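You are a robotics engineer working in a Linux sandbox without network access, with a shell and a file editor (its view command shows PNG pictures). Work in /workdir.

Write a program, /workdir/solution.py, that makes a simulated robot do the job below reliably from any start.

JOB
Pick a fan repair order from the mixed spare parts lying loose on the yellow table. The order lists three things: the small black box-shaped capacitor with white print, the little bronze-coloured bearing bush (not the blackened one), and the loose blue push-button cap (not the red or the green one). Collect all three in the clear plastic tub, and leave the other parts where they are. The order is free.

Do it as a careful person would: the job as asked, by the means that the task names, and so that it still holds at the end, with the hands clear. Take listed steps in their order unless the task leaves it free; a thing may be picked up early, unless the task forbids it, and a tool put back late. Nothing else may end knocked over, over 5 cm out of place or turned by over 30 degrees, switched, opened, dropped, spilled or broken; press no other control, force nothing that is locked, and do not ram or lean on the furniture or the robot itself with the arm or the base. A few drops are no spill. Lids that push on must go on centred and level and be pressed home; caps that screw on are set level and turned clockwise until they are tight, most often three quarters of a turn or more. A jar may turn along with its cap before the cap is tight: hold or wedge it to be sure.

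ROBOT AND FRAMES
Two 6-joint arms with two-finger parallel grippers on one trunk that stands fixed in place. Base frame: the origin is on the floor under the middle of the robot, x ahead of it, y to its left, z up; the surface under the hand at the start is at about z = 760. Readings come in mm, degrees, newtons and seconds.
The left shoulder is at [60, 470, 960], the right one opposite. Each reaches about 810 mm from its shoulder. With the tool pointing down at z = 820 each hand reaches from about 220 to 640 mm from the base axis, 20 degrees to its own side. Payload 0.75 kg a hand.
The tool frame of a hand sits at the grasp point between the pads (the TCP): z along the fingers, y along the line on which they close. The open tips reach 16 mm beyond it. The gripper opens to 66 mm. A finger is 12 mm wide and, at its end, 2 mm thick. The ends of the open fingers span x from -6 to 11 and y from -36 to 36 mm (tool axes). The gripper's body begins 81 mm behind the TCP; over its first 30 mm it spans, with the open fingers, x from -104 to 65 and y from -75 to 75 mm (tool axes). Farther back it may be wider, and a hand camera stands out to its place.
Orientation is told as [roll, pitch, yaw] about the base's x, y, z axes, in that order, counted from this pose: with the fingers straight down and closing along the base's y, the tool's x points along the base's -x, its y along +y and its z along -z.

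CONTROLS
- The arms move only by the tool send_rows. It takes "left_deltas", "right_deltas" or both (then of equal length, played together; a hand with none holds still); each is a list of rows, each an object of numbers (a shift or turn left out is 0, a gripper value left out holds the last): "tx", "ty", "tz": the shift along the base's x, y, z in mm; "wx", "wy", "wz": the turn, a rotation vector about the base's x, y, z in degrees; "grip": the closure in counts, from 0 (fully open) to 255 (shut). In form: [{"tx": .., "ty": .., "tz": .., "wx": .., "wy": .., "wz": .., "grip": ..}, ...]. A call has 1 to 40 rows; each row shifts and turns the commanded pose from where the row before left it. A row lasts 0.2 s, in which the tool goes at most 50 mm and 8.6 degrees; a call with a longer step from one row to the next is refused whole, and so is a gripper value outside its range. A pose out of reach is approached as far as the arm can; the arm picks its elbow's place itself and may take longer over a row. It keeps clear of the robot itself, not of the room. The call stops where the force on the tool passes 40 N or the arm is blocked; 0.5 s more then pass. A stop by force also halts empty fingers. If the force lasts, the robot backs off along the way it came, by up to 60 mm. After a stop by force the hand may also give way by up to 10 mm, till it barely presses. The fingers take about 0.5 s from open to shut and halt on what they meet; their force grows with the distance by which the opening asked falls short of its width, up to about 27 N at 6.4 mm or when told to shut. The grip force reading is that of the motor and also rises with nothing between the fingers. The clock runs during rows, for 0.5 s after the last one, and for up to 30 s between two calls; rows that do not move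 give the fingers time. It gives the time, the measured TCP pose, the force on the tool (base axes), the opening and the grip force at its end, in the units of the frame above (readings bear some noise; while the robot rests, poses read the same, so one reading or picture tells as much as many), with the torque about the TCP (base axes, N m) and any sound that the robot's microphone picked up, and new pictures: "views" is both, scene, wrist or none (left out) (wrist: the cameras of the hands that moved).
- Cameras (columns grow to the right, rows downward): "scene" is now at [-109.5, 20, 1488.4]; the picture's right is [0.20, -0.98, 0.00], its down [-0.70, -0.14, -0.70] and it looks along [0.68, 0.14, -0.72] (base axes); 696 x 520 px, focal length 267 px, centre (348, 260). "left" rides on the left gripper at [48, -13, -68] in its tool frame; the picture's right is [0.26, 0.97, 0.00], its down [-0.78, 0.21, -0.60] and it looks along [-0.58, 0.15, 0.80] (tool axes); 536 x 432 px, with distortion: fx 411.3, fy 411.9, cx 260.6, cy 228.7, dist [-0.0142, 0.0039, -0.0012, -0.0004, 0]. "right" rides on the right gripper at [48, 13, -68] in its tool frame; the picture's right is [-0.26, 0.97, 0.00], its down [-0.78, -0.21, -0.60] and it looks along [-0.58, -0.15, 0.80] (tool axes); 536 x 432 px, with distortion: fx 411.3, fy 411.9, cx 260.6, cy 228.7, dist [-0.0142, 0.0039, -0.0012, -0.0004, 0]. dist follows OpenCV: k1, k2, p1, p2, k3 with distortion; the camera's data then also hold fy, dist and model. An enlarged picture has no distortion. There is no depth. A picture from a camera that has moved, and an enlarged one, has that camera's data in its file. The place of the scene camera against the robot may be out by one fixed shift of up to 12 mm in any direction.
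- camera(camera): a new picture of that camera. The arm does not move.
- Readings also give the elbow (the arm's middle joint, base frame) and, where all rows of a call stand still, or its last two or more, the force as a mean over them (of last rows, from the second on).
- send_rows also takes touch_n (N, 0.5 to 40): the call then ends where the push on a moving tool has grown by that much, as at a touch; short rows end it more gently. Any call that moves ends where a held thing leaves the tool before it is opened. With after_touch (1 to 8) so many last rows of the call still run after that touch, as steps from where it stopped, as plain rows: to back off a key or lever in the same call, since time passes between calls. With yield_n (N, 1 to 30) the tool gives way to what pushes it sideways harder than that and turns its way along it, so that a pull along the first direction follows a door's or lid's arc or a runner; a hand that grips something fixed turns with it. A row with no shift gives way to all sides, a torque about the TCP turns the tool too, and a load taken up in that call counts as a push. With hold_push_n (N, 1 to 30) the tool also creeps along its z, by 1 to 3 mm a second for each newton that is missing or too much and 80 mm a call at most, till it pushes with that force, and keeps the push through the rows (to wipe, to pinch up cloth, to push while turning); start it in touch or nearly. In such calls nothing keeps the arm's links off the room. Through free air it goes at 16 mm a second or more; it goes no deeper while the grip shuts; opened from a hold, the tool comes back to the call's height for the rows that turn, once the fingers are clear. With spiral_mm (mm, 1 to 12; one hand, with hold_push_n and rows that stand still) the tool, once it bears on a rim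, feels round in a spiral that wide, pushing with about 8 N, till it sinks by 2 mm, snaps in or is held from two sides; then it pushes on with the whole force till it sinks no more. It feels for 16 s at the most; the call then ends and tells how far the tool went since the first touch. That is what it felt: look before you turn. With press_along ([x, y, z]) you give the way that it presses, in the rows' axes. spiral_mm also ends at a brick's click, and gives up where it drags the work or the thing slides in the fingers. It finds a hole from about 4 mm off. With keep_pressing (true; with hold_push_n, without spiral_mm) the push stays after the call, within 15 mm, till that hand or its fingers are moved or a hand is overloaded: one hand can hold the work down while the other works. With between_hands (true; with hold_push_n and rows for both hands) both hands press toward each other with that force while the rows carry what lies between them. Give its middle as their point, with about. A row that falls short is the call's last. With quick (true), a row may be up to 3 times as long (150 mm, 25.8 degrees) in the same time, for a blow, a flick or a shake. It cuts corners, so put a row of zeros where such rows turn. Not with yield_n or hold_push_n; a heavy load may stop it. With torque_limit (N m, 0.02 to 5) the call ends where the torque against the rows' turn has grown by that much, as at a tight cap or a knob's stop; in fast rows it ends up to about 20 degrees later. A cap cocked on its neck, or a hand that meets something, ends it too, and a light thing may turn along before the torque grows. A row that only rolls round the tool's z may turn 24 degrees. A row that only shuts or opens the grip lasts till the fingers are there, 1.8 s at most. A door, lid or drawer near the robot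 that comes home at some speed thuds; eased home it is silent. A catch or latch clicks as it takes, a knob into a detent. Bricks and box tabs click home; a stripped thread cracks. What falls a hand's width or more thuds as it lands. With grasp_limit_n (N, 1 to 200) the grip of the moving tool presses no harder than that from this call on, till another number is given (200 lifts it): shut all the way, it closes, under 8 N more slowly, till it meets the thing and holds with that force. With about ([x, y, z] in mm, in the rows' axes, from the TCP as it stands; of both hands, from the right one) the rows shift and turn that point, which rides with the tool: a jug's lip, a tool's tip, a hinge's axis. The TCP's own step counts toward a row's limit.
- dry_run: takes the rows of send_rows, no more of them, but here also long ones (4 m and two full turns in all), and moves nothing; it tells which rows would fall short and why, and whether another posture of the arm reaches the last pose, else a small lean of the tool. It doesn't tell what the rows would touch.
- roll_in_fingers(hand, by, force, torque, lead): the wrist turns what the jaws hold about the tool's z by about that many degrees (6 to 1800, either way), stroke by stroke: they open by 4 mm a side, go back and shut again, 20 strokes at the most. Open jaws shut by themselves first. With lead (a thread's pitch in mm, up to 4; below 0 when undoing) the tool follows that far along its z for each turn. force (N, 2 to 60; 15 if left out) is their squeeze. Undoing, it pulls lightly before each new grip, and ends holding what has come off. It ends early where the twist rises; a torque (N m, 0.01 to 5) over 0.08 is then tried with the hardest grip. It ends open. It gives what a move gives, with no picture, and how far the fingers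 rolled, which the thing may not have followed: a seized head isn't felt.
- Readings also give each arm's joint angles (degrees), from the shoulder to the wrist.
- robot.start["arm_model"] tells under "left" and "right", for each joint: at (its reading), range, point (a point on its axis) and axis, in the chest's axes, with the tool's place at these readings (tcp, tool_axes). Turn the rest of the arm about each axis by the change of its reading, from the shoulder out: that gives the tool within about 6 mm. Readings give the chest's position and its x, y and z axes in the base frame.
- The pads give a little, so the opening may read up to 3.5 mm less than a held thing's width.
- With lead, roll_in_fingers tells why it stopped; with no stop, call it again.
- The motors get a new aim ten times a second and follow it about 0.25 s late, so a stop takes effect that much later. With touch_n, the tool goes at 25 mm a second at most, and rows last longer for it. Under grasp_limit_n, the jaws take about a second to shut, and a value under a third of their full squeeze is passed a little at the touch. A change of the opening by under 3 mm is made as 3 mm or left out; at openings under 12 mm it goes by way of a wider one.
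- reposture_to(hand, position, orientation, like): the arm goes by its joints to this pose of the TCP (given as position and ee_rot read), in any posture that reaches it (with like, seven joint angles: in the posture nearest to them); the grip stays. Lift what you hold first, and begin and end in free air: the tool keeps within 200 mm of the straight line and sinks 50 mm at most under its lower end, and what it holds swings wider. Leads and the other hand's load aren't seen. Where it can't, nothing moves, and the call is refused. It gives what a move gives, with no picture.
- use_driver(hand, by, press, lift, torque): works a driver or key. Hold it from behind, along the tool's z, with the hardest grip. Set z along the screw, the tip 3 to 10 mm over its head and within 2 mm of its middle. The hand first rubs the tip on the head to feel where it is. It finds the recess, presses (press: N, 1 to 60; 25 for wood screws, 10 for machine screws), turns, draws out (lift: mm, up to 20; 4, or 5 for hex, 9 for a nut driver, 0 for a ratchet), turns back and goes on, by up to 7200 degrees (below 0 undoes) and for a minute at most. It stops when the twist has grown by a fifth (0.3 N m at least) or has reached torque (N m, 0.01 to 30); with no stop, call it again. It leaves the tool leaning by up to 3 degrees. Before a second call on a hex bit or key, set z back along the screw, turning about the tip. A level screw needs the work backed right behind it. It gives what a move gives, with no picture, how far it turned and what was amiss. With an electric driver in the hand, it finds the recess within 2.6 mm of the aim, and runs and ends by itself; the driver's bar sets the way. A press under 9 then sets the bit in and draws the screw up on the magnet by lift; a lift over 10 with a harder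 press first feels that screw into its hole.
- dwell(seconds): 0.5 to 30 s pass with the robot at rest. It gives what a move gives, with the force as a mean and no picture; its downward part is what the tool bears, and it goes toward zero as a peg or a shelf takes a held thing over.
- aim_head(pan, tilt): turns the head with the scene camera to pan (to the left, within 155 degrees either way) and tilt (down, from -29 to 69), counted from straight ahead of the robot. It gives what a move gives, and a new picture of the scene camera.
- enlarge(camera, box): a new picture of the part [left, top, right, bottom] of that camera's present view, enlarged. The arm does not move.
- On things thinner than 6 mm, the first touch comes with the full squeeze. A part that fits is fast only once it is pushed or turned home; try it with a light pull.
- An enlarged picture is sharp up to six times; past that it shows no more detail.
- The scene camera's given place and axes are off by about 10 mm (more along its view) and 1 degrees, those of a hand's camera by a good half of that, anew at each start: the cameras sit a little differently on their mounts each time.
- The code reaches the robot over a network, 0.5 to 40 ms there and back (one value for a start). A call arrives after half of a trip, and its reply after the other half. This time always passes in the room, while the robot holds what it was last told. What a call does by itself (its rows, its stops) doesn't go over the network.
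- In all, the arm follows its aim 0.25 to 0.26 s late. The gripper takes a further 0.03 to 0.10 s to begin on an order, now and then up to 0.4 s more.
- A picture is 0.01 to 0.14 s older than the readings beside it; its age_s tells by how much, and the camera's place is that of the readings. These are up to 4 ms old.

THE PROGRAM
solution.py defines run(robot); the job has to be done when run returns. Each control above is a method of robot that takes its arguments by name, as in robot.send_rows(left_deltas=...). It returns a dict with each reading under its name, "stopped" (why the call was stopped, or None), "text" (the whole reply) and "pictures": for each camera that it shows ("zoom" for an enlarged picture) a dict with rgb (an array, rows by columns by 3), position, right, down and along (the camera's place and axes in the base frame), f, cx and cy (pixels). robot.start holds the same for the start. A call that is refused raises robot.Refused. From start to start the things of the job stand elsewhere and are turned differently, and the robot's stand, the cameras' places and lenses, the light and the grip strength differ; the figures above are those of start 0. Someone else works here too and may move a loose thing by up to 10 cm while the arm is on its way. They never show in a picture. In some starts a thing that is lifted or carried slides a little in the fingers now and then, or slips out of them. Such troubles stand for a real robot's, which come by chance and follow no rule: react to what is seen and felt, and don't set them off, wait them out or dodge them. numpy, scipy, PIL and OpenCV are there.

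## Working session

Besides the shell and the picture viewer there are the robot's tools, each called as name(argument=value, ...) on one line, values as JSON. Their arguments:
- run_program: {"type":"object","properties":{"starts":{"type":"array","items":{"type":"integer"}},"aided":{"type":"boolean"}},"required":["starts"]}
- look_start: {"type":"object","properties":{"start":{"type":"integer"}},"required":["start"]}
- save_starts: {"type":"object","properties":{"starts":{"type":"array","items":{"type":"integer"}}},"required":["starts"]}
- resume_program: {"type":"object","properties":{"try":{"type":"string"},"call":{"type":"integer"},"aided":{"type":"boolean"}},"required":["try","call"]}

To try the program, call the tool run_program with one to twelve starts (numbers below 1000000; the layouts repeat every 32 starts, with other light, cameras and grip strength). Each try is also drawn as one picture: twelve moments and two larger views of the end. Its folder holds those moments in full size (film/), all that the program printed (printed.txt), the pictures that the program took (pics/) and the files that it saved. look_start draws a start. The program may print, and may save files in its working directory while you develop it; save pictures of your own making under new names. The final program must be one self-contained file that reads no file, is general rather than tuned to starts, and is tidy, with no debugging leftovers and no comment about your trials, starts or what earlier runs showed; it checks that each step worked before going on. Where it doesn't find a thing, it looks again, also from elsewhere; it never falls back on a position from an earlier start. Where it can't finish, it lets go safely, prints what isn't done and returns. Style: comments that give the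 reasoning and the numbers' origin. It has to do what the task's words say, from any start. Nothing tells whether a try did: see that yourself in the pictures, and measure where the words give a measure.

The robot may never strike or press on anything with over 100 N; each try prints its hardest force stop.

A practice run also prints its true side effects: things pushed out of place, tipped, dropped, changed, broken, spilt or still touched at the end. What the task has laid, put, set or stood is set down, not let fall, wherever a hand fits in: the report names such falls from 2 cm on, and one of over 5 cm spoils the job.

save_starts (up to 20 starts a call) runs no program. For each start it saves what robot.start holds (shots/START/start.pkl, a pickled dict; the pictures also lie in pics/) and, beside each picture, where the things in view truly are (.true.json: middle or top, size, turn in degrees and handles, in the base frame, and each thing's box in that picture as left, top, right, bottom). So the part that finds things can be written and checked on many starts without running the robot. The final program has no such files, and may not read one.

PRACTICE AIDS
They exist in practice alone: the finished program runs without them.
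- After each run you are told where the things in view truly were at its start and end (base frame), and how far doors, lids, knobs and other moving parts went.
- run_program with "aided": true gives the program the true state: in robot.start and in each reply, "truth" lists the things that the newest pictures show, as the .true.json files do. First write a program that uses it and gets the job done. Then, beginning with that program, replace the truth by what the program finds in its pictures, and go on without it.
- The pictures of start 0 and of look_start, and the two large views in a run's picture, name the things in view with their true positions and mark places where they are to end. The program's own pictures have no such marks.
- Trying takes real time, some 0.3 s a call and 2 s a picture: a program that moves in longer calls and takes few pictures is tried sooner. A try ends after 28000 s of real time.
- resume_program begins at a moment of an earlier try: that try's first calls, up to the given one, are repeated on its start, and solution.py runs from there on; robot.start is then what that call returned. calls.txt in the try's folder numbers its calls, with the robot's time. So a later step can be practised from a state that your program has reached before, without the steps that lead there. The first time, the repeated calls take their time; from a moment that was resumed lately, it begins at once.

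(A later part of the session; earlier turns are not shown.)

```bash
cd /workdir && cat src/b_vision.py src/c_things.py
```

```text
# ---------------------------------------------------------------------------------------------------------------
# Pictures
# ---------------------------------------------------------------------------------------------------------------

class View:
    """A picture without distortion, with its camera's geometry and its pixels sorted by colour."""

    def __init__(self, picture):
        self.focal = np.array([picture["f"], picture.get("fy", picture["f"])])
        self.middle = np.array([picture["cx"], picture["cy"]])
        self.position = np.array(picture["position"])
        self.axes = np.array([picture["right"], picture["down"], picture["along"]])
        rgb = np.ascontiguousarray(picture["rgb"], np.float32)
        if "dist" in picture:
            lens = np.diag([*self.focal, 1.0])
            lens[:2, 2] = self.middle
            size = rgb.shape[1::-1]
            maps = cv2.initUndistortRectifyMap(lens, np.array(picture["dist"]), None, lens, size, cv2.CV_32FC1)
            rgb = cv2.remap(rgb, *maps, cv2.INTER_LINEAR, borderMode=cv2.BORDER_REPLICATE)
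        self.rgb = cv2.GaussianBlur(rgb, (0, 0), 0.8)  # evens out the grain
        self.hidden = np.zeros(rgb.shape[:2], bool)  # where the robot's own fingers are in the way
        self.sort_colours()

    def sort_colours(self):
        """Colours are taken relative to the yellow table in the same picture, which cancels light and colour cast."""
        r, g, b = self.rgb.transpose(2, 0, 1)
        yellow = (g > 0.7 * r) & (g < 1.08 * r) & (b < 0.65 * g) & (r > 70)
        tr, tg, tb = np.median(self.rgb[yellow], axis=0) if yellow.any() else (200.0, 168.0, 84.0)
        hue = g / (r + 1) * tr / tg  # 1 on the table, lit or shaded; about 0.7 on bronze and 0.3 on red
        chroma = (r + g - 2 * b) / (tr + tg - 2 * tb)  # 1 on the lit table, 0 on black, grey and white
        self.brightness = r / tr
        self.pale = np.float32((b - (r + g) * tb / (tr + tg)) / tr)  # the blue that yellow lacks: print, tub, glare
        red = (hue < 0.55) & (b > 0.6 * g) & (r > 0.3 * tr)
        blue = (b > 1.3 * r + 0.04 * tr) & (b > g)
        green = (g > 1.2 * r + 0.05 * tr) & (g > 1.3 * b)
        # The blurred edge of a red thing on yellow looks bronze. A shadow is dim, but unlike black it stays yellow.
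        bronze = (hue < 0.89) & (b < 0.62 * g) & (r > 0.25 * tr) & ~grown(red, 3)
        dark = (self.brightness + np.maximum(chroma, 0) < 0.47) & ~grown(red | blue | green, 2)
        # The strict tests lose about a pixel of blurred edge, which is given back.
        self.masks = {"red": grown(red, 1), "blue": grown(blue, 1), "dark": grown(dark, 1),
                      "green": green, "bronze": bronze}
        self.table = (abs(hue - 1) < 0.11) & (chroma > 0.3 * self.brightness) & ~dark

    def strokes(self, widest):
        """How far pale lines of up to so many pixels' width stand out from their surroundings."""
        return cv2.morphologyEx(self.pale, cv2.MORPH_TOPHAT, np.ones((int(widest) | 1,) * 2, np.uint8))

    def project(self, points):
        local = (points - self.position) @ self.axes.T
        return self.middle + self.focal * local[..., :2] / np.maximum(local[..., 2:], 1.0)

    def on_plane(self, pixel, z):
        ray = np.r_[(pixel - self.middle) / self.focal, 1.0] @ self.axes
        return self.position + ray * (z - self.position[2]) / min(ray[2], -0.01)

    def scale(self, point):
        """Pixels per mm at this point."""
        return self.focal[0] / np.maximum((point - self.position) @ self.axes[2], 1.0)


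def sample(image, pixels, beyond=0.0):
    rows_columns = [pixels[..., 1], pixels[..., 0]]
    return ndimage.map_coordinates(np.asarray(image, np.float32), rows_columns, order=1, cval=beyond)


def grown(mask, pixels):
    disc = cv2.getStructuringElement(cv2.MORPH_ELLIPSE, (2 * pixels + 1,) * 2)
    return cv2.dilate(mask.astype(np.uint8), disc) > 0


def contours(mask):
    return cv2.findContours(np.uint8(mask), cv2.RETR_EXTERNAL, cv2.CHAIN_APPROX_NONE)[0]


def area(polygon):
    return cv2.contourArea(polygon.astype(np.float32))


def filled(polygon, size):
    return cv2.fillPoly(np.zeros(size, np.uint8), [np.round(polygon * 16).astype(np.int32)], 1, shift=4) > 0


def outside(polygon, pixels):
    """How far each pixel lies outside a convex polygon; negative inside it."""
    sides = np.roll(polygon, -1, axis=0) - polygon
    normals = sides[:, ::-1] * [1, -1] / (np.linalg.norm(sides, axis=1, keepdims=True) + 1e-9)
    return (pixels @ normals.T - (polygon * normals).sum(axis=1)).max(axis=1)


# ---------------------------------------------------------------------------------------------------------------
# Finding the parts and the tub
# ---------------------------------------------------------------------------------------------------------------

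class Shape:
    """A convex body as it rests on the table: points on its skin, about the middle of its foot.

    `turns` tells whether its yaw matters, and `tabs` how far thin tabs may stand out along its x and y.
    """

    def __init__(self, points, turns=True, tabs=(0, 0)):
        self.points = np.array(points, float)
        self.size = np.ptp(self.points, axis=0)
        self.turns, self.tabs = turns, np.array(tabs)


def lathe(*profile):
    """Points on a round body, from (radius, height) pairs."""
    angles = np.radians(np.arange(0, 360, 15))
    return np.array([(r * np.cos(a), r * np.sin(a), z) for r, z in profile for a in angles])


def capacitor(length, width, height):
    """The capacitor on one of its faces. Its 8 mm solder tabs point along its 27 mm edge."""
    corners = [(x * length / 2, y * width / 2, z) for x in (-1, 1) for y in (-1, 1) for z in (0, height)]
    return Shape(corners, tabs=(8 * (length == 27), 8 * (width == 27)))


# The parts' own sizes. Each kind has its colour and its ways of resting: the usual one, then those after a fall. The
# parts that stay are listed too, to be told from the wanted ones and kept clear of.
CAP_SKIN = lathe((7.2, 0), (7.2, 16.5), (6, 18))
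CAP = [Shape(CAP_SKIN, turns=False), Shape(CAP_SKIN[:, ::-1] + [-9, 0, 7.2])]
BUSH = [Shape(lathe((5.1, 0), (6.9, 2.5), (7.5, 5.5), (6.9, 8.5), (5.1, 11)), turns=False)]  # nearly a ball
KINDS = {
    "capacitor": ("dark", [capacitor(37, 27, 15), capacitor(37, 15, 27), capacitor(27, 15, 37)]),
    "bronze bush": ("bronze", BUSH),
    "blue cap": ("blue", CAP),
    "red cap": ("red", CAP),
    "green cap": ("green", CAP),
    "blackened bush": ("dark", BUSH),
    "knob": ("dark", [Shape(lathe((20.5, 0), (20.5, 4), (14.5, 27)), turns=False)]),
    "guard nut": ("dark", [Shape(lathe((33, 0), (33, 13)), turns=False)]),
}


@dataclass
class Thing:
    name: str
    at: np.ndarray  # the middle of its foot
    yaw: float
    shape: Shape
    match: float  # how well its model explains the picture


def placed(points, at, yaw):
    cos, sin = np.cos(np.radians(yaw)), np.sin(np.radians(yaw))
    return points @ np.array([[cos, sin, 0], [-sin, cos, 0], [0, 0, 1]]) + at


def silhouette(view, points, at, yaw):
    pixels = view.project(placed(points, at, yaw))
    return pixels[cv2.convexHull(pixels.astype(np.float32), returnPoints=False)[:, 0]]


def fit_shape(view, name, shape, blob, unseen, outline):
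    """Slides and turns a shape on the table until its silhouette has the blob's outline; None if the size is wrong."""
    start = np.r_[view.on_plane(np.argwhere(blob).mean(axis=0)[::-1], TABLE_Z + shape.size[2] / 2)[:2], TABLE_Z]
    if not 0.3 < blob.sum() / area(silhouette(view, shape.points, start, 45)) < 1.7:
        return None
    soft = 1.0 + view.scale(start)  # misses of over a pixel and a millimetre count as outliers
    # The capacitor's glossy sides may mirror the table, so that only its top looks black: both outlines are allowed.
    top = shape.points[shape.points[:, 2] == shape.size[2]] if name == "capacitor" else None

    def misses(pose):
        at, yaw = start + np.r_[pose[:2], 0], pose[2] * shape.turns
        miss = outside(silhouette(view, shape.points, at, yaw), outline) + 0.5  # outline pixels lie half a pixel in
        if top is not None:
            top_miss = outside(silhouette(view, top, at, yaw), outline) + 0.5
            miss = np.minimum(abs(miss), np.hypot(top_miss, 0.3 * soft))
        return np.arctan(miss / soft)

    poses = [np.array([0, 0, yaw], float) for yaw in (range(0, 180, 10) if shape.turns else [0])]
    poses.sort(key=lambda pose: np.sum(misses(pose) ** 2))
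    fits = [optimize.least_squares(misses, pose, max_nfev=25, x_scale=[1, 1, 3]) for pose in poses[:4]]
    pose = min(fits, key=lambda fit: fit.cost).x
    at, yaw = start + np.r_[pose[:2], 0], pose[2] * shape.turns

    # The match is the overlap of model and blob, about 0.9 for the right shape. Close calls go to the usual way of
    # resting and to a shape in full view, and white print (on 15 % of its top) tells the capacitor from the knob.
    hull = silhouette(view, shape.points, at, yaw)
    model = filled(hull, blob.shape) & ~unseen
    lacking = model & ~blob
    sides, hint = 0, -0.05 * (shape is not KINDS[name][1][0]) - 0.4 * max(0.0, 1 - model.sum() / area(hull))
    if top is not None:
        sides = (lacking & ~filled(silhouette(view, top, at, yaw), blob.shape)).sum()
        label = view.strokes(7 * view.scale(at))[filled(silhouette(view, top * [0.8, 0.8, 1], at, yaw), blob.shape)]
        hint += np.clip((label > 0.07).sum() / max(label.size, 1) - 0.08, -0.05, 0.1)
    overlap = (model & blob).sum() / (blob.sum() + lacking.sum() - 0.5 * sides)
    return Thing(name, at, yaw, shape, overlap + hint)


def blobs(view, colour, hidden):
    """Convex patches of a colour that have a part's size (50 to 6000 square mm) and the table around them."""
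    size = hidden.shape
    for contour in contours(cv2.morphologyEx(np.uint8(view.masks[colour] & ~hidden), cv2.MORPH_CLOSE, np.ones((3, 3)))):
        scale = view.scale(view.on_plane(contour[:, 0].mean(axis=0), TABLE_Z))
        if not max(30, 50 * scale ** 2) < area(contour) < 6000 * scale ** 2:
            continue
        blob = filled(contour, size)
        if colour == "dark":
            # Glare is filled in. Then what is under 6.6 mm wide is cut off, such as solder tabs in the shade.
            blob |= filled(cv2.convexHull(contour), size) & ~view.table
            blob &= grown(~grown(~blob & ~hidden, int(3.3 * scale)), int(4.3 * scale))
        around = grown(blob, 6) & ~grown(blob, 3) & ~hidden
        if view.table[around].sum() > 0.3 * around.sum():
            yield filled(cv2.convexHull(cv2.findNonZero(np.uint8(blob))), size) & ~hidden


def find_things(view, names=KINDS):
    """All that the blobs on the table could be, among these kinds. One blob may have several readings."""
    patches = [contour for contour in contours(view.table) if area(contour) > 0.02 * view.table.size]
    if not patches:
        return []
    hidden = view.hidden | grown(~filled(cv2.convexHull(np.vstack(patches)), view.hidden.shape), 2)
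    hidden[[0, -1]] = hidden[:, [0, -1]] = True
    white = (view.pale > 0.18) & (view.brightness > 0.45) & ~grown(view.masks["blue"], 2)
    found = []
    for colour in sorted({KINDS[name][0] for name in names}):
        others = np.any([white] + [mask for other, mask in view.masks.items() if other != colour], axis=0)
        for blob in blobs(view, colour, hidden):
            # A finger, the tub's rim or another part may cover this one, so an edge beside them tells nothing.
            unseen = hidden | others & ~blob
            outline = np.argwhere(blob & grown(~blob, 1) & ~grown(unseen, 2))[:, ::-1]
            if len(outline) >= 12:
                found += [fit_shape(view, name, shape, blob, unseen, outline[::1 + len(outline) // 100])
                          for name in names if KINDS[name][0] == colour for shape in KINDS[name][1]]
    return [thing for thing in found if thing and thing.match > 0.55]


def told_apart(found):
    """There is one part of each kind, and a blob is only one part: names are given out, best match first."""
    things = {}
    for thing in sorted(found, key=lambda thing: -thing.match):
        rivals = [other for other in things.values() if KINDS[other.name][0] == KINDS[thing.name][0]]
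        if thing.match > 0.7 and thing.name not in things and all(
                apart(thing.at, other.at) > 0.4 * (thing.shape.size[1] + other.shape.size[1]) for other in rivals):
            things[thing.name] = thing
    return things


def rounded_box(half_x, half_y, corner, height, spacing):
    """Evenly spaced points round a level rectangle with rounded corners."""
    angles = np.radians(np.arange(0.5, 361))
    normals = np.c_[np.cos(angles), np.sin(angles)]
    points = np.sign(normals) * [half_x - corner, half_y - corner] + corner * normals
    length = np.r_[0, np.cumsum(np.linalg.norm(np.diff(points, axis=0), axis=1))]
    steps = np.arange(0, length[-1], spacing)
    x, y = (np.interp(steps, length, column) for column in points.T)
    return np.c_[x, y, np.full(len(steps), height)]


# The clear tub (120 x 164 x 40) only shows as pale lines: its rim, which is the plainest and gets twice the points,
# the step under the rim, its foot and a ring in its floor.
TUB_RIM = rounded_box(58, 79, 17, 40, 1.5)
TUB_FOOT = rounded_box(47.5, 69, 13, 3, 3)
TUB_LINES = [TUB_RIM, rounded_box(55.5, 76.5, 17, 32, 3), TUB_FOOT, rounded_box(39, 61, 9, 5, 3)]


def line_evidence(view, scale):
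    """For each pixel: 0.7 on a pale line, -0.3 on bare table, 0 where no line could be seen; and where one could."""
    ridge = np.clip(view.strokes(16 * scale) / 0.07 - 0.3, 0, 1)
    # The lines are widened by about a millimetre, which is as exact as the model is.
    ridge = cv2.dilate(ridge, np.ones((int(0.5 * scale + 0.6) * 2 + 1,) * 2, np.uint8))
    ridge = cv2.GaussianBlur(ridge, (0, 0), 0.7 * scale)
    seen = cv2.blur(np.float32(view.table), (int(24 * scale),) * 2) > 0.3
    seen &= ~view.hidden & ~grown(view.masks["dark"], 3)
    return (ridge - 0.3) * seen, seen


def find_tub(views, middle, reach, yaws, rises=(0,), cell=1.5, least=0.5):
    """The pose within `reach` of `middle` at which the tub's lines lie best on the pale lines in the views.

    Each line is correlated with the evidence as projected onto the plane at its own height. `rises` allows for an
    error in the camera's height. The match is the mean evidence: about 0.45 to 0.7 for the tub and up to 0.3 for
    stray lines. It is scaled down where under the share `least` of the lines is in view.
    """
    scales = [view.focal[0] / np.linalg.norm(middle - view.position) for view in views]
    evidence, seen = zip(*map(line_evidence, views, scales))

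    def gather(images, points):
        # Far points crowd into few pixels, and count the less for it.
        return sum(sample(image, view.project(points)) * np.minimum(view.scale(points) / scale, 1) ** 2
                   for view, image, scale in zip(views, images, scales)).astype(np.float32)

    side = int(102 / cell)  # half the tub's diagonal
    half = side + int(reach / cell)
    grid = np.mgrid[-half:half + 1, -half:half + 1, :1][..., 0].transpose(1, 2, 0) * cell + middle
    poses = []
    for rise in rises:
        planes = [gather(evidence, grid + (rise + line[0, 2]) * UP) for line in TUB_LINES]
        for yaw in yaws:
            score = 0
            for line, plane in zip(TUB_LINES, planes):
                stencil = np.zeros((2 * side + 1,) * 2, np.float32)
                np.add.at(stencil, tuple(np.round(placed(line, 0, yaw)[:, :2] / cell + side).astype(int).T), 1)
                score = score + cv2.matchTemplate(plane, stencil, cv2.TM_CCORR)
            row, column = np.unravel_index(score.argmax(), score.shape)
            poses.append((score.max(), grid[row + side, column + side] + rise * UP, yaw))
    score, at, yaw = max(poses, key=lambda pose: pose[0])
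    points = placed(np.vstack(TUB_LINES), at, yaw)
    return Thing("tub", at, yaw, None, score / max(gather(seen, points).sum(), least * len(points)))


def inside(tub, at, margin=0.0):
    """Whether a place is in the tub. The bound is its wall, 5 mm beyond its foot: no part outside comes that near."""
    return bool(np.all(abs(placed(at - tub.at, 0, -tub.yaw)[:2]) < TUB_FOOT.max(axis=0)[:2] + 5 + margin))


def table_grid(xs, ys):
    return np.mgrid[xs, ys, TABLE_Z:TABLE_Z + 1][..., 0].transpose(1, 2, 0)


def front_edge(view):
    """The x of the table's front edge: the farthest line across the picture with a step of 10 % down in brightness."""
    grid = table_grid(np.s_[190:460:2], np.s_[-500:300:5])
    shade = sample(view.brightness, view.project(grid)) + 0.01
    dimmer = np.median(shade[:-4] / shade[4:], axis=1) < 0.9
    return grid[:-4, 0, 0][dimmer].max(initial=190)
```

```bash
cd /workdir && cat src/z_debug.py; sed -n 200,330p runs/015_start13/log.txt | cut -c1-220
```

```text
# ---- debugging wrappers ----
import pickle, time
np.set_printoptions(precision=1, suppress=True, linewidth=200)
LOGF = open('log.txt', 'w'); COUNT = [0]; STATE = {}
def log(*a): print(*a, file=LOGF, flush=True)
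def overlay(v, found, tub=None):
    im = np.clip(v.rgb, 0, 255).astype(np.uint8).copy()
    im[v.hidden] = im[v.hidden] // 2 + np.array([0, 0, 60], np.uint8)
    for t in found:
        h = silhouette(v, t.shape.points, t.at, t.yaw); cv2.polylines(im, [np.round(h * 16).astype(np.int32)], True, (255, 0, 255), 1, cv2.LINE_AA, 4)
        cv2.putText(im, f'{t.name[:7]} {t.match:.2f}', tuple((h.max(0) + [-30, 12]).astype(int).tolist()), 0, .45, (255, 255, 255), 1, cv2.LINE_AA)
    if tub is not None:
        for p in v.project(placed(np.vstack(TUB_LINES), tub.at, tub.yaw))[::3]:
            if abs(p).max() < 2000: cv2.circle(im, tuple(p.round().astype(int).tolist()), 1, (255, 0, 0), -1)
        cv2.putText(im, f'tub {tub.match:.2f} {tub.at[2]-761:.0f}', (5, 30), 0, .5, (255, 255, 255), 1, cv2.LINE_AA)
    return im
def save(im, tag):
    COUNT[0] += 1; cv2.imwrite(f'o{COUNT[0]:03d}_{tag}.jpg', im[..., ::-1]); return COUNT[0]
def brief(t): return f'{t.name[:7]} {t.at[:2]} y{t.yaw:.0f} m{t.match:.2f}' + ('' if t.shape is None or t.shape is KINDS[t.name][1][0] else ' ODD')
_ft = find_things
def find_things(view, names=KINDS):
    f = _ft(view, names); g = sorted(f, key=lambda t: -t.match); g = [t for i, t in enumerate(g) if all(apart(t.at, o.at) > 12 for o in g[:i])]
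    n = save(overlay(view, g), 'w' if view.hidden.any() else 's')
    if view.hidden.any(): log(f'   #{n}', [brief(t) for t in g])
    return f
_rc = Job.recognise
def rc(self, views):
    t = _rc(self, views); log(f'   rec #{COUNT[0]}', [brief(x) for x in t.values()]); return t
Job.recognise = rc
def dump(v, n, **k): pickle.dump(dict(png=cv2.imencode('.png', np.uint8(v.rgb))[1], hidden=np.packbits(v.hidden), position=v.position, axes=v.axes, focal=v.focal, middle=v.middle, **k), open(f'v{n:03d}.pkl', 'wb'))
_ot = Arm.open_to
def ot(self, w):
    job = STATE['job']
    if job.held and STATE['stage'] == 'deliver':
        log(f'  STAT release {job.held} z {self.tip[2]:.1f} lean {self.lean:.0f} plan z {job.plan.at[2]:.0f} ')
    _ot(self, w)
Arm.open_to = ot
_st = Job.sight_tub
def st(self):
    r = _st(self); STATE['tub'] = STATE['last']; log('  STAT tubshift', r - self.offset); return r
Job.sight_tub = st
_tb = find_tub
def find_tub(views, middle, reach, *a, **k):
    t = _tb(views, middle, reach, *a, **k)
    if reach < 300 and views[0].hidden.any(): log(f'   tub {t.at} y{t.yaw:.0f} m{t.match:.2f}', '#%d' % save(overlay(views[0], [], t), 't')); dump(views[0], COUNT[0], expected=middle, yaw=t.yaw); STATE['last'] = t
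    return t
_rd = Arm.read
def rd(self, reply):
    _rd(self, reply); self.force = np.array(reply[self.side + '_wrist_force']); self.squeeze = reply[self.side + '_grip_force']
Arm.read = rd
def truth(robot, tag):
    if False:
        T = robot.camera(camera='scene')['truth']; T = T if isinstance(T, list) else T.get('things', T)
        log('     TRUE', tag, [f"{t['name'][:9]} {np.array(t.get('centre', t.get('top')))} y{t.get('yaw')} t{t.get('tilt')}" for t in T if any(k in t['name'] for k in ('tub', 'capacitor', 'blue', 'bush'))])
def wrap(cls, name):
    f = getattr(cls, name)
    def g(self, *a, **k):
        r = None
        try:
            r = f(self, *a, **k); return r
        finally:
            log(f' {self.side[0]} {name}', *[np.round(x, 1) for x in a], '->', r, self.tip, 'err', (self.tip - a[0]) if a and np.ndim(a[0]) else '', f'w{self.width:.1f} sq{self.squeeze:.1f} F', self.force)
            truth(self.robot, name)
    setattr(cls, name, g)
for n in ('go', 'align', 'lower', 'open_to', 'jump'): wrap(Arm, n)
_send = Arm.send
def send(self, rows, **o):
    try: _send(self, rows, **o)
    finally:
        if len(rows) == 1: log(f'      . {self.tip} w{self.width:.1f} F {self.force} lead {None if self.aim is None else self.aim - self.q}')
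Arm.send = send
_ch = Planner.cheapest
def ch(self, *a):
    p = _ch(self, *a)
    log('  plan', p and f'{p.arm.side} c{p.cost:.0f} at {p.at} yaw {p.yaw:.0f} lean {p.lean} open {p.opening:.0f} room {room(p.hand_points(), self.posts):.1f} loose {room(p.hand_points(), self.loose):.1f}'); return p
Planner.cheapest = ch
_cal = HandCamera.calibrate
def cal(self, v):
    _cal(self, v); log('  calib', self.arm.side, self.place, round(self.trust, 2))
HandCamera.calibrate = cal
_gr = Job.grip
def gr(self, name):
    arm = self.busy; f = sorted(find_things(self.cameras[arm].look(), [name]), key=lambda t: apart(t.at, arm.tip))
    if f: log('  STAT touch', name, f'z {arm.tip[2]:.1f} lean {arm.lean:.0f}', 'off', placed(f[0].at - arm.tip, 0, -arm.yaw)[:2], f'm{f[0].match:.2f}')
    _gr(self, name); log('  STAT width', name, round(arm.width, 1))
Job.grip = gr
def stage(name):
    f = getattr(Job, name)
    def g(self, *a):
        log('==', name, *a); STATE['stage'] = name; STATE['job'] = self
        try: return f(self, *a)
        except Trouble as t: log('!! TROUBLE', name, t); raise
    setattr(Job, name, g)
for n in ('pick', 'deliver', 'survey', 'search', 'make_way', 'put_on_table'): stage(n)
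  STAT release capacitor z 768.4 lean 29 plan z 761 
      . [592.2  27.  768.6] w45.1 F [-10.3   9.2  -0.3] lead [-0.  -0.9  2.1  0.3 -1.1 -0.4]
 l open_to 45.2 -> None [592.2  27.  768.6] err  w45.1 sq0.0 F [-10.3   9.2  -0.3]
== make_way
 l go [592.2  27.  819. ] -41.1 29.2 -> None [592.3  26.9 814.8] err [ 0.1 -0.1 -4.2] w45.1 sq0.1 F [ 0.2 -2.2 -8.3]
 l go [513.6 138.8 931. ] -40.8 25 -> None [514.4 138.9 927.6] err [ 0.7  0.1 -3.4] w45.1 sq0.2 F [ 16.1 -12.1  -1.6]
 l go [330. 400. 990.] 0 0 -> None [330.4 399.4 986.9] err [ 0.4 -0.6 -3.1] w45.1 sq0.0 F [12.8 -4.7  1.2]
 l jump [330. 400. 990.] -> None [329.9 400.8 987.1] err [-0.1  0.8 -2.9] w45.1 sq0.1 F [2.3 1.2 0.8]
      . [329.8 400.1 986.8] w66.0 F [0.8 0.3 0.8] lead [-0.1 -0.5 -0.2  0.1  0.1 -0.1]
 l open_to 66 -> None [329.8 400.1 986.8] err  w66.0 sq0.1 F [0.8 0.3 0.8]
== survey
   rec #31 ['capacit [550.9  42.7] y51 m1.00', 'blue ca [263.7  22.8] y0 m0.96', 'knob [ 453. -281.] y0 m0.92', 'bronze  [263.3  69.9] y0 m0.88', 'guard n [481.6 260.5] y0 m0.88', 'red cap [319.7 -56.1] y0 m0.86', 'green
== pick bronze bush
  plan left c55 at [571.7  -2.2 774. ] yaw -43 lean 40 open 22 room 7.5 loose 5.8
  plan right c55 at [573.1   9.  761. ] yaw 43 lean 45 open 22 room 7.1 loose -0.9
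  plan left c0 at [263.3  69.9 761. ] yaw -63 lean 0 open 33 room 18.0 loose 50.0
  plan right c3 at [263.5  70.5 761. ] yaw 69 lean 7 open 33 room 20.0 loose 50.0
 l go [290.3  84.4 886. ] -63.1 0 -> None [290.7  85.  886.9] err [0.4 0.5 0.9] w66.0 sq0.1 F [-7.6 14.3 -1.8]
 l go [295.   75.1 851. ] -63.1 0 -> None [295.9  74.6 852. ] err [ 0.9 -0.4  1. ] w66.0 sq0.1 F [-6.8 13.1  1.4]
   #32 ['blue ca [300.7  12.8] y0 m0.95', 'bronze  [301.7  60.8] y0 m0.94', 'red cap [356.2 -64.6] y0 m0.88']
  plan left c0 at [263.3  69.9 761. ] yaw -63 lean 0 open 33 room 18.0 loose 50.0
      . [296.8  72.6 850.8] w33.1 F [-3.6  6.   2.1] lead [ 0.1 -0.4 -0.5  0.1  0.  -0.1]
 l open_to 33.0 -> None [296.8  72.6 850.8] err  w33.1 sq0.0 F [-3.6  6.   2.1]
 l go [297.7  68.8 816. ] -63.1 0 -> None [296.8  69.5 815.2] err [-0.9  0.8 -0.8] w33.1 sq0.1 F [0.  0.8 5.7]
   #33 ['bronze  [301.8  60.5] y0 m0.93']
   rec #34 ['capacit [550.7  42.2] y49 m0.99', 'blue ca [263.8  22.8] y0 m0.95', 'bronze  [263.6  70. ] y0 m0.88', 'red cap [319.7 -56.1] y0 m0.86', 'green c [ 457.5 -172.3] y0 m0.84', 'tub [552.  23.] y38 m0.69']
 l go [301.8  60.5 782. ] -63.1 0 -> None [301.6  59.2 782.5] err [-0.2 -1.3  0.5] w33.1 sq0.1 F [-7.5 13.8  4.9]
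   #35 ['bronze  [301.4  59.8] y0 m0.95']
 l align [301.4  59.8 761. ] -> None [301.6  59.2 782.5] err [ 0.2 -0.6 21.5] w33.1 sq0.1 F [-7.5 13.8  4.9]
      . [302.5  57.6 781. ] w33.1 F [-2.8  4.9  4.6] lead [ 0.  -0.2 -0.4 -0.  -0.3  0.2]
      . [303.   56.9 779.7] w33.1 F [-0.4  1.7  5. ] lead [ 0.   0.  -0.5 -0.1  0.2  0.4]
      . [302.1  58.3 775.7] w33.1 F [-5.3  9.1  2.8] lead [ 0.  -0.2 -0.4 -0.1  0.   0.4]
      . [301.9  59.  773.4] w33.1 F [-5.1  7.7  4.3] lead [ 0.1 -0.2 -0.4 -0.1 -0.3  0.4]
      . [302.   59.  770.7] w33.1 F [-4.3  7.3  5. ] lead [ 0.1 -0.2 -0.3 -0.1 -0.3  0.4]
      . [302.4  58.3 770.1] w33.1 F [-1.2  1.6  6.4] lead [ 0.1  0.  -0.4 -0.1 -0.1  0.4]
      . [302.5  58.1 767.5] w33.1 F [-1.3  1.8  6. ] lead [ 0.1  0.  -0.4 -0.1 -0.1  0.4]
      . [302.6  57.8 764.5] w33.1 F [-0.6  1.1  5.9] lead [ 0.  -0.1 -0.4 -0.  -0.   0.3]
      . [301.4  59.9 759.9] w33.1 F [-8.7 13.6  3.5] lead [ 0.1 -0.3 -0.5 -0.1 -0.1  0.4]
      . [301.4  59.8 759.9] w33.1 F [-7.6 13.3  7.6] lead [ 0.1 -0.  -0.3 -0.1 -0.7  0.3]
      . [301.5  59.8 759.8] w33.1 F [-8.5 15.6  9.9] lead [ 0.1  0.3 -0.4 -0.1 -0.8  0.2]
      . [301.7  59.5 759.8] w32.9 F [-3.   5.4  1.4] lead [ 0.  -0.9 -0.3  0.  -0.9 -0.1]
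 l lower [301.4  59.8 747. ] -> True [301.7  59.5 759.8] err [ 0.3 -0.3 12.8] w32.9 sq0.1 F [-3.   5.4  1.4]
   #36 ['bronze  [301.7  59.8] y0 m0.95']
  STAT touch bronze bush z 759.8 lean -1 off [-0.2  0.1] m0.95
      . [302.9  57.1 759.8] w13.9 F [ 1.1 -2.3  3.1] lead [ 0.1 -0.9 -0.3 -0.2 -0.2  0.1]
  STAT width bronze bush 13.9
 l go [302.9  57.1 819. ] -62.9 0.1 -> None [302.3  56.4 817.3] err [-0.6 -0.7 -1.7] w13.9 sq14.1 F [-0.4  0.2 -9.2]
== deliver
  plan left c55 at [571.7  -2.2 774. ] yaw -43 lean 40 open 23 room 7.5 loose 5.8
  plan right c58 at [565.4  -7.1 774. ] yaw 42 lean 35 open 23 room 6.4 loose 10.3
 l go [409.9  32.3 825.8] -55.9 14.0 -> None [410.1  32.6 825.2] err [ 0.2  0.2 -0.6] w13.9 sq14.3 F [-11.7  13.3   2.5]
FAULT drop bronze bush [410.1  32.6 825.2]
  STAT release bronze bush z 825.2 lean 14 plan z 774 
      . [411.2  31.6 825.5] w18.7 F [ 6.5 -9.1  1.2] lead [-0.1 -0.4 -0.3  0.1 -0.6 -0.2]
 l open_to 18.9 -> None [411.2  31.6 825.5] err  w18.7 sq0.1 F [ 6.5 -9.1  1.2]
      . [410.8  32.  824. ] w0.0 F [ 8.4 -9.5  0.2] lead [-0.1 -0.5 -0.6  0.3 -0.3 -0.3]
!! TROUBLE deliver injected slip
== make_way
 l jump [408.1  34.4 846.7] -55.9 11.7 -> None [406.5  36.9 836.5] err [ -1.6   2.5 -10.2] w0.0 sq14.9 F [-3.3  4.6 -0.5]
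 l go [383.5 145.8 931. ] -55.9 10.8 -> None [382.8 145.4 930.8] err [-0.8 -0.5 -0.2] w0.0 sq14.7 F [ 11.9 -12.8  -1.1]
 l go [330. 400. 990.] 0 0 -> None [329.2 399.5 989. ] err [-0.8 -0.5 -1. ] w0.0 sq15.5 F [13.4 -4.3  1. ]
 l jump [330. 400. 990.] -> None [329.  400.2 989. ] err [-1.   0.2 -1. ] w0.0 sq14.9 F [-5.6  0.5 -0.5]
      . [329.2 400.3 988.8] w65.8 F [ 4.3 -3.   3.6] lead [ 0.   0.1 -0.3 -0.   0.2 -0.1]
 l open_to 66 -> None [329.2 400.3 988.8] err  w65.8 sq0.0 F [ 4.3 -3.   3.6]
== survey
   rec #39 ['capacit [550.8  42.6] y51 m0.99', 'blue ca [263.8  22.8] y0 m0.96', 'knob [ 453.  -280.9] y0 m0.92', 'bronze  [383.2  25.1] y0 m0.88', 'guard n [481.6 260.6] y0 m0.88', 'red cap [319.7 -56. ] y0 m0.86', 'gre
== pick bronze bush
  plan left c58 at [509.8  51.  774. ] yaw -43 lean 15 open 22 room 4.4 loose 7.0
  plan right c55 at [573.1   9.  761. ] yaw 43 lean 45 open 22 room 7.1 loose -0.9
  plan left c0 at [383.2  25.1 761. ] yaw -54 lean 0 open 33 room 31.1 loose 50.0
  plan right c5 at [383.9  26.2 761. ] yaw 57 lean 14 open 33 room 38.3 loose 50.0
 l go [403.7  39.3 886. ] -54.0 0 -> None [402.9  40.7 884.6] err [-0.8  1.4 -1.4] w65.8 sq0.0 F [-15.7  19.9  -4. ]
 l go [409.8  30.8 851. ] -54.0 0 -> None [410.   30.8 850.5] err [ 0.2  0.  -0.5] w65.8 sq0.1 F [-12.   16.4   1.3]
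   #40 ['bronze  [423.8  13.5] y0 m0.95', 'green c [ 495.7 -181.8] y0 m0.87']
  plan left c0 at [383.2  25.1 761. ] yaw -54 lean 0 open 33 room 31.1 loose 50.0
      . [410.8  28.8 849.6] w32.9 F [ 1.6 -0.8  3.5] lead [ 0.1 -0.5 -0.4 -0.1 -0.   0.1]
 l open_to 33.0 -> None [410.8  28.8 849.6] err  w32.9 sq0.2 F [ 1.6 -0.8  3.5]
 l go [418.5  20.8 816. ] -54.0 0 -> None [418.4  21.5 814.4] err [-0.1  0.6 -1.6] w32.9 sq0.0 F [-17.1  20.7   1.3]
   #41 ['bronze  [423.7  13. ] y0 m0.95']
   rec #42 ['blue ca [263.7  22.8] y0 m0.96', 'red cap [319.6 -56.1] y0 m0.87', 'bronze  [383.2  25. ] y0 m0.84', 'green c [ 457.3 -172.3] y0 m0.83']
 l go [423.7  13.  782. ] -54.0 0 -> None [424.5  14.1 779.3] err [ 0.8  1.1 -2.7] w32.9 sq0.1 F [-17.6  21.9   2.8]
   #43 ['bronze  [423.5  12.6] y0 m0.96']
      . [424.2  11.  777.9] w32.9 F [-1.4  1.6  1.8] lead [ 0.1 -0.9 -0.2  0.3 -0.1 -0.2]
      . [421.9  13.  775.4] w32.9 F [ 4.7 -5.6  1.5] lead [ 0.  -0.8 -0.6  0.1  0.5 -0.2]
      . [423.8  11.8 777.1] w32.9 F [-19.1  22.5   1.7] lead [-0.1 -0.8 -0.3  0.1 -0.4 -0.2]
 l align [423.5  12.6 761. ] -> None [423.8  11.8 777.1] err [ 0.3 -0.9 16.1] w32.9 sq0.0 F [-19.1  22.5   1.7]
      . [425.   10.8 775.1] w32.9 F [ 2.5 -3.7  5.2] lead [-0.1 -0.1 -0.6  0.1  0.3 -0.2]
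      . [423.2  13.  768.8] w32.9 F [-19.9  23.9   2.3] lead [-0.1 -0.5 -0.5  0.  -0.  -0.1]
      . [422.9  13.5 765. ] w32.9 F [-12.   14.9   5.1] lead [-0.1 -0.6 -0.1  0.  -0.6 -0.1]
      . [424.1  12.2 761.2] w32.9 F [-1.8  2.3  5. ] lead [-0.1 -0.5 -0.1  0.  -0.2 -0.1]
      . [424.6  12.2 759.7] w32.6 F [ 14.6 -18.9  12.1] lead [-0.1 -0.  -0.4  0.1  0.1 -0.1]
      . [424.6  12.2 759.7] w32.6 F [-16.5  20.1   8.7] lead [-0.   0.2 -0.4  0.1 -0.4 -0.2]
      . [424.7  12.1 759.7] w32.6 F [-18.8  22.3  13. ] lead [-0.   0.4 -0.3  0.1 -0.6 -0.3]
      . [425.4  10.8 759.7] w32.9 F [ 13.3 -17.5   9.3] lead [-0.  -0.9 -0.1  0.1 -0.4 -0.1]
 l lower [423.5  12.6 747. ] -> True [425.4  10.8 759.7] err [ 1.9 -1.8 12.7] w32.9 sq0.0 F [ 13.3 -17.5   9.3]
   #44 ['bronze  [423.6  12.4] y0 m0.96']
  STAT touch bronze bush z 759.7 lean 0 off [-2.3 -0.5] m0.96
      . [427.1  10.9 760.7] w13.9 F [-8.1  9.2  4.8] lead [ 0.1 -0.9  0.2  0.1 -0.4 -0.1]
  STAT width bronze bush 13.9
 l go [427.1  10.9 819. ] -53.9 0.4 -> None [426.4  10.7 815.3] err [-0.7 -0.2 -3.7] w14.2 sq15.2 F [ 0.8 -0.1 -8.5]
== deliver
  plan left c58 at [509.8  51.  774. ] yaw -43 lean 15 open 23 room 4.4 loose 7.1
  plan right c58 at [565.4  -7.1 774. ] yaw 42 lean 35 open 23 room 6.4 loose 10.3
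 l go [550.1  38.5 826. ] -43.0 15 -> None [548.4  40.4 823.1] err [-1.7  1.9 -2.9] w13.9 sq14.4 F [-4.2  2.2  3.7]
   tub [595.3  10.5 761. ] y38 m0.64 #45
  STAT tubshift [3. 0. 0.]
      . [559.3  33.4 835.2] w13.9 F [ 7.1 -5.6  1.4] lead [-0.1 -1.1 -1.3  0.1  0.1  0. ]
      . [554.4  37.9 838.2] w13.9 F [-4.2  3.   2. ] lead [-0.1 -1.1  0.2  0.1 -0.5 -0.1]
      . [551.2  40.3 836.1] w13.9 F [-12.6  11.5   1.6] lead [-0.1 -1.4  1.2  0.1 -1.  -0.1]
      . [551.5  40.  830.9] w13.9 F [-9.1  8.   2.9] lead [-0.1 -0.7  0.1  0.1 -0.7 -0.1]
 l align [553.1  38.5 774. ] -> None [551.5  40.  830.9] err [-1.6  1.5 56.9] w13.9 sq13.8 F [-9.1  8.   2.9]
      . [551.   40.7 817.7] w13.9 F [-13.3  11.3   0.5] lead [-0.1  0.  -2.6  0.1  1.2 -0.1]
      . [553.5  38.8 806.4] w13.9 F [ 12.7 -11.3  -1.4] lead [ 0.  -0.6 -3.1 -0.   1.3 -0.1]
      . [559.6  33.5 817.8] w13.9 F [-9.3  7.3  4.2] lead [ 0.  -1.1  0.7 -0.  -1.1 -0. ]
      . [553.   39.4 804.2] w13.9 F [-15.9  14.    2. ] lead [ 0.   0.2 -2.   0.1  0.7 -0. ]
      . [556.2  36.7 804.7] w13.9 F [ 3.5 -2.1  5. ] lead [ 0.   0.1 -1.5  0.1  0.4 -0.1]
      . [556.1  36.8 803.4] w13.9 F [ 2.7 -2.1  4.9] lead [ 0.   0.1 -1.3  0.1  0.5 -0.1]
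      . [553.6  38.7 793.1] w13.9 F [-15.7  14.4   0.5] lead [ 0.   0.6 -3.7  0.1  1.9 -0.1]
      . [558.4  34.8 796.7] w13.9 F [-16.3  14.8   2.9] lead [ 0.1  0.3 -2.3  0.1  0.3 -0.1]
      . [558.7  34.7 795.3] w13.9 F [-15.7  13.6   2.1] lead [ 0.1 -0.4 -0.8  0.1 -0.  -0.1]
      . [554.3  38.3 783.8] w13.9 F [-13.2  10.9   0.9] lead [ 0.1  0.1 -3.2  0.   1.3 -0. ]
      . [558.7  34.2 784.1] w13.9 F [ 7.3 -6.5  0.8] lead [ 0.1  0.1 -2.9  0.   1.2 -0.1]
      . [556.8  35.7 780. ] w13.9 F [ 9.9 -8.4  1.1] lead [ 0.1  0.7 -4.6  0.   2.3 -0.1]
      . [555.1  37.4 775.1] w13.9 F [ 12.8 -10.3  -1.1] lead [ 0.1  0.9 -5.3  0.1  2.7 -0.1]
 l lower [553.1  38.5 778. ] -> False [555.1  37.4 775.1] err [ 2.  -1.2 -2.9] w13.9 sq13.7 F [ 12.8 -10.3  -1.1]
  STAT release bronze bush z 775.1 lean 16 plan z 774 
      . [555.1  37.1 776.9] w22.8 F [-15.4  13.3   0.6] lead [ 0.1  0.8 -4.8  0.1  2.3 -0.1]
 l open_to 22.9 -> None [555.1  37.1 776.9] err  w22.8 sq0.1 F [-15.4  13.3   0.6]
== make_way
 l go [555.1  37.1 819. ] -42.4 15.6 -> None [555.1  37.1 776.9] err [  0.    0.  -42.1] w22.8 sq0.1 F [-15.4  13.3   0.6]
!! TROUBLE make_way the left arm cannot reach [555.  37. 819.]
```

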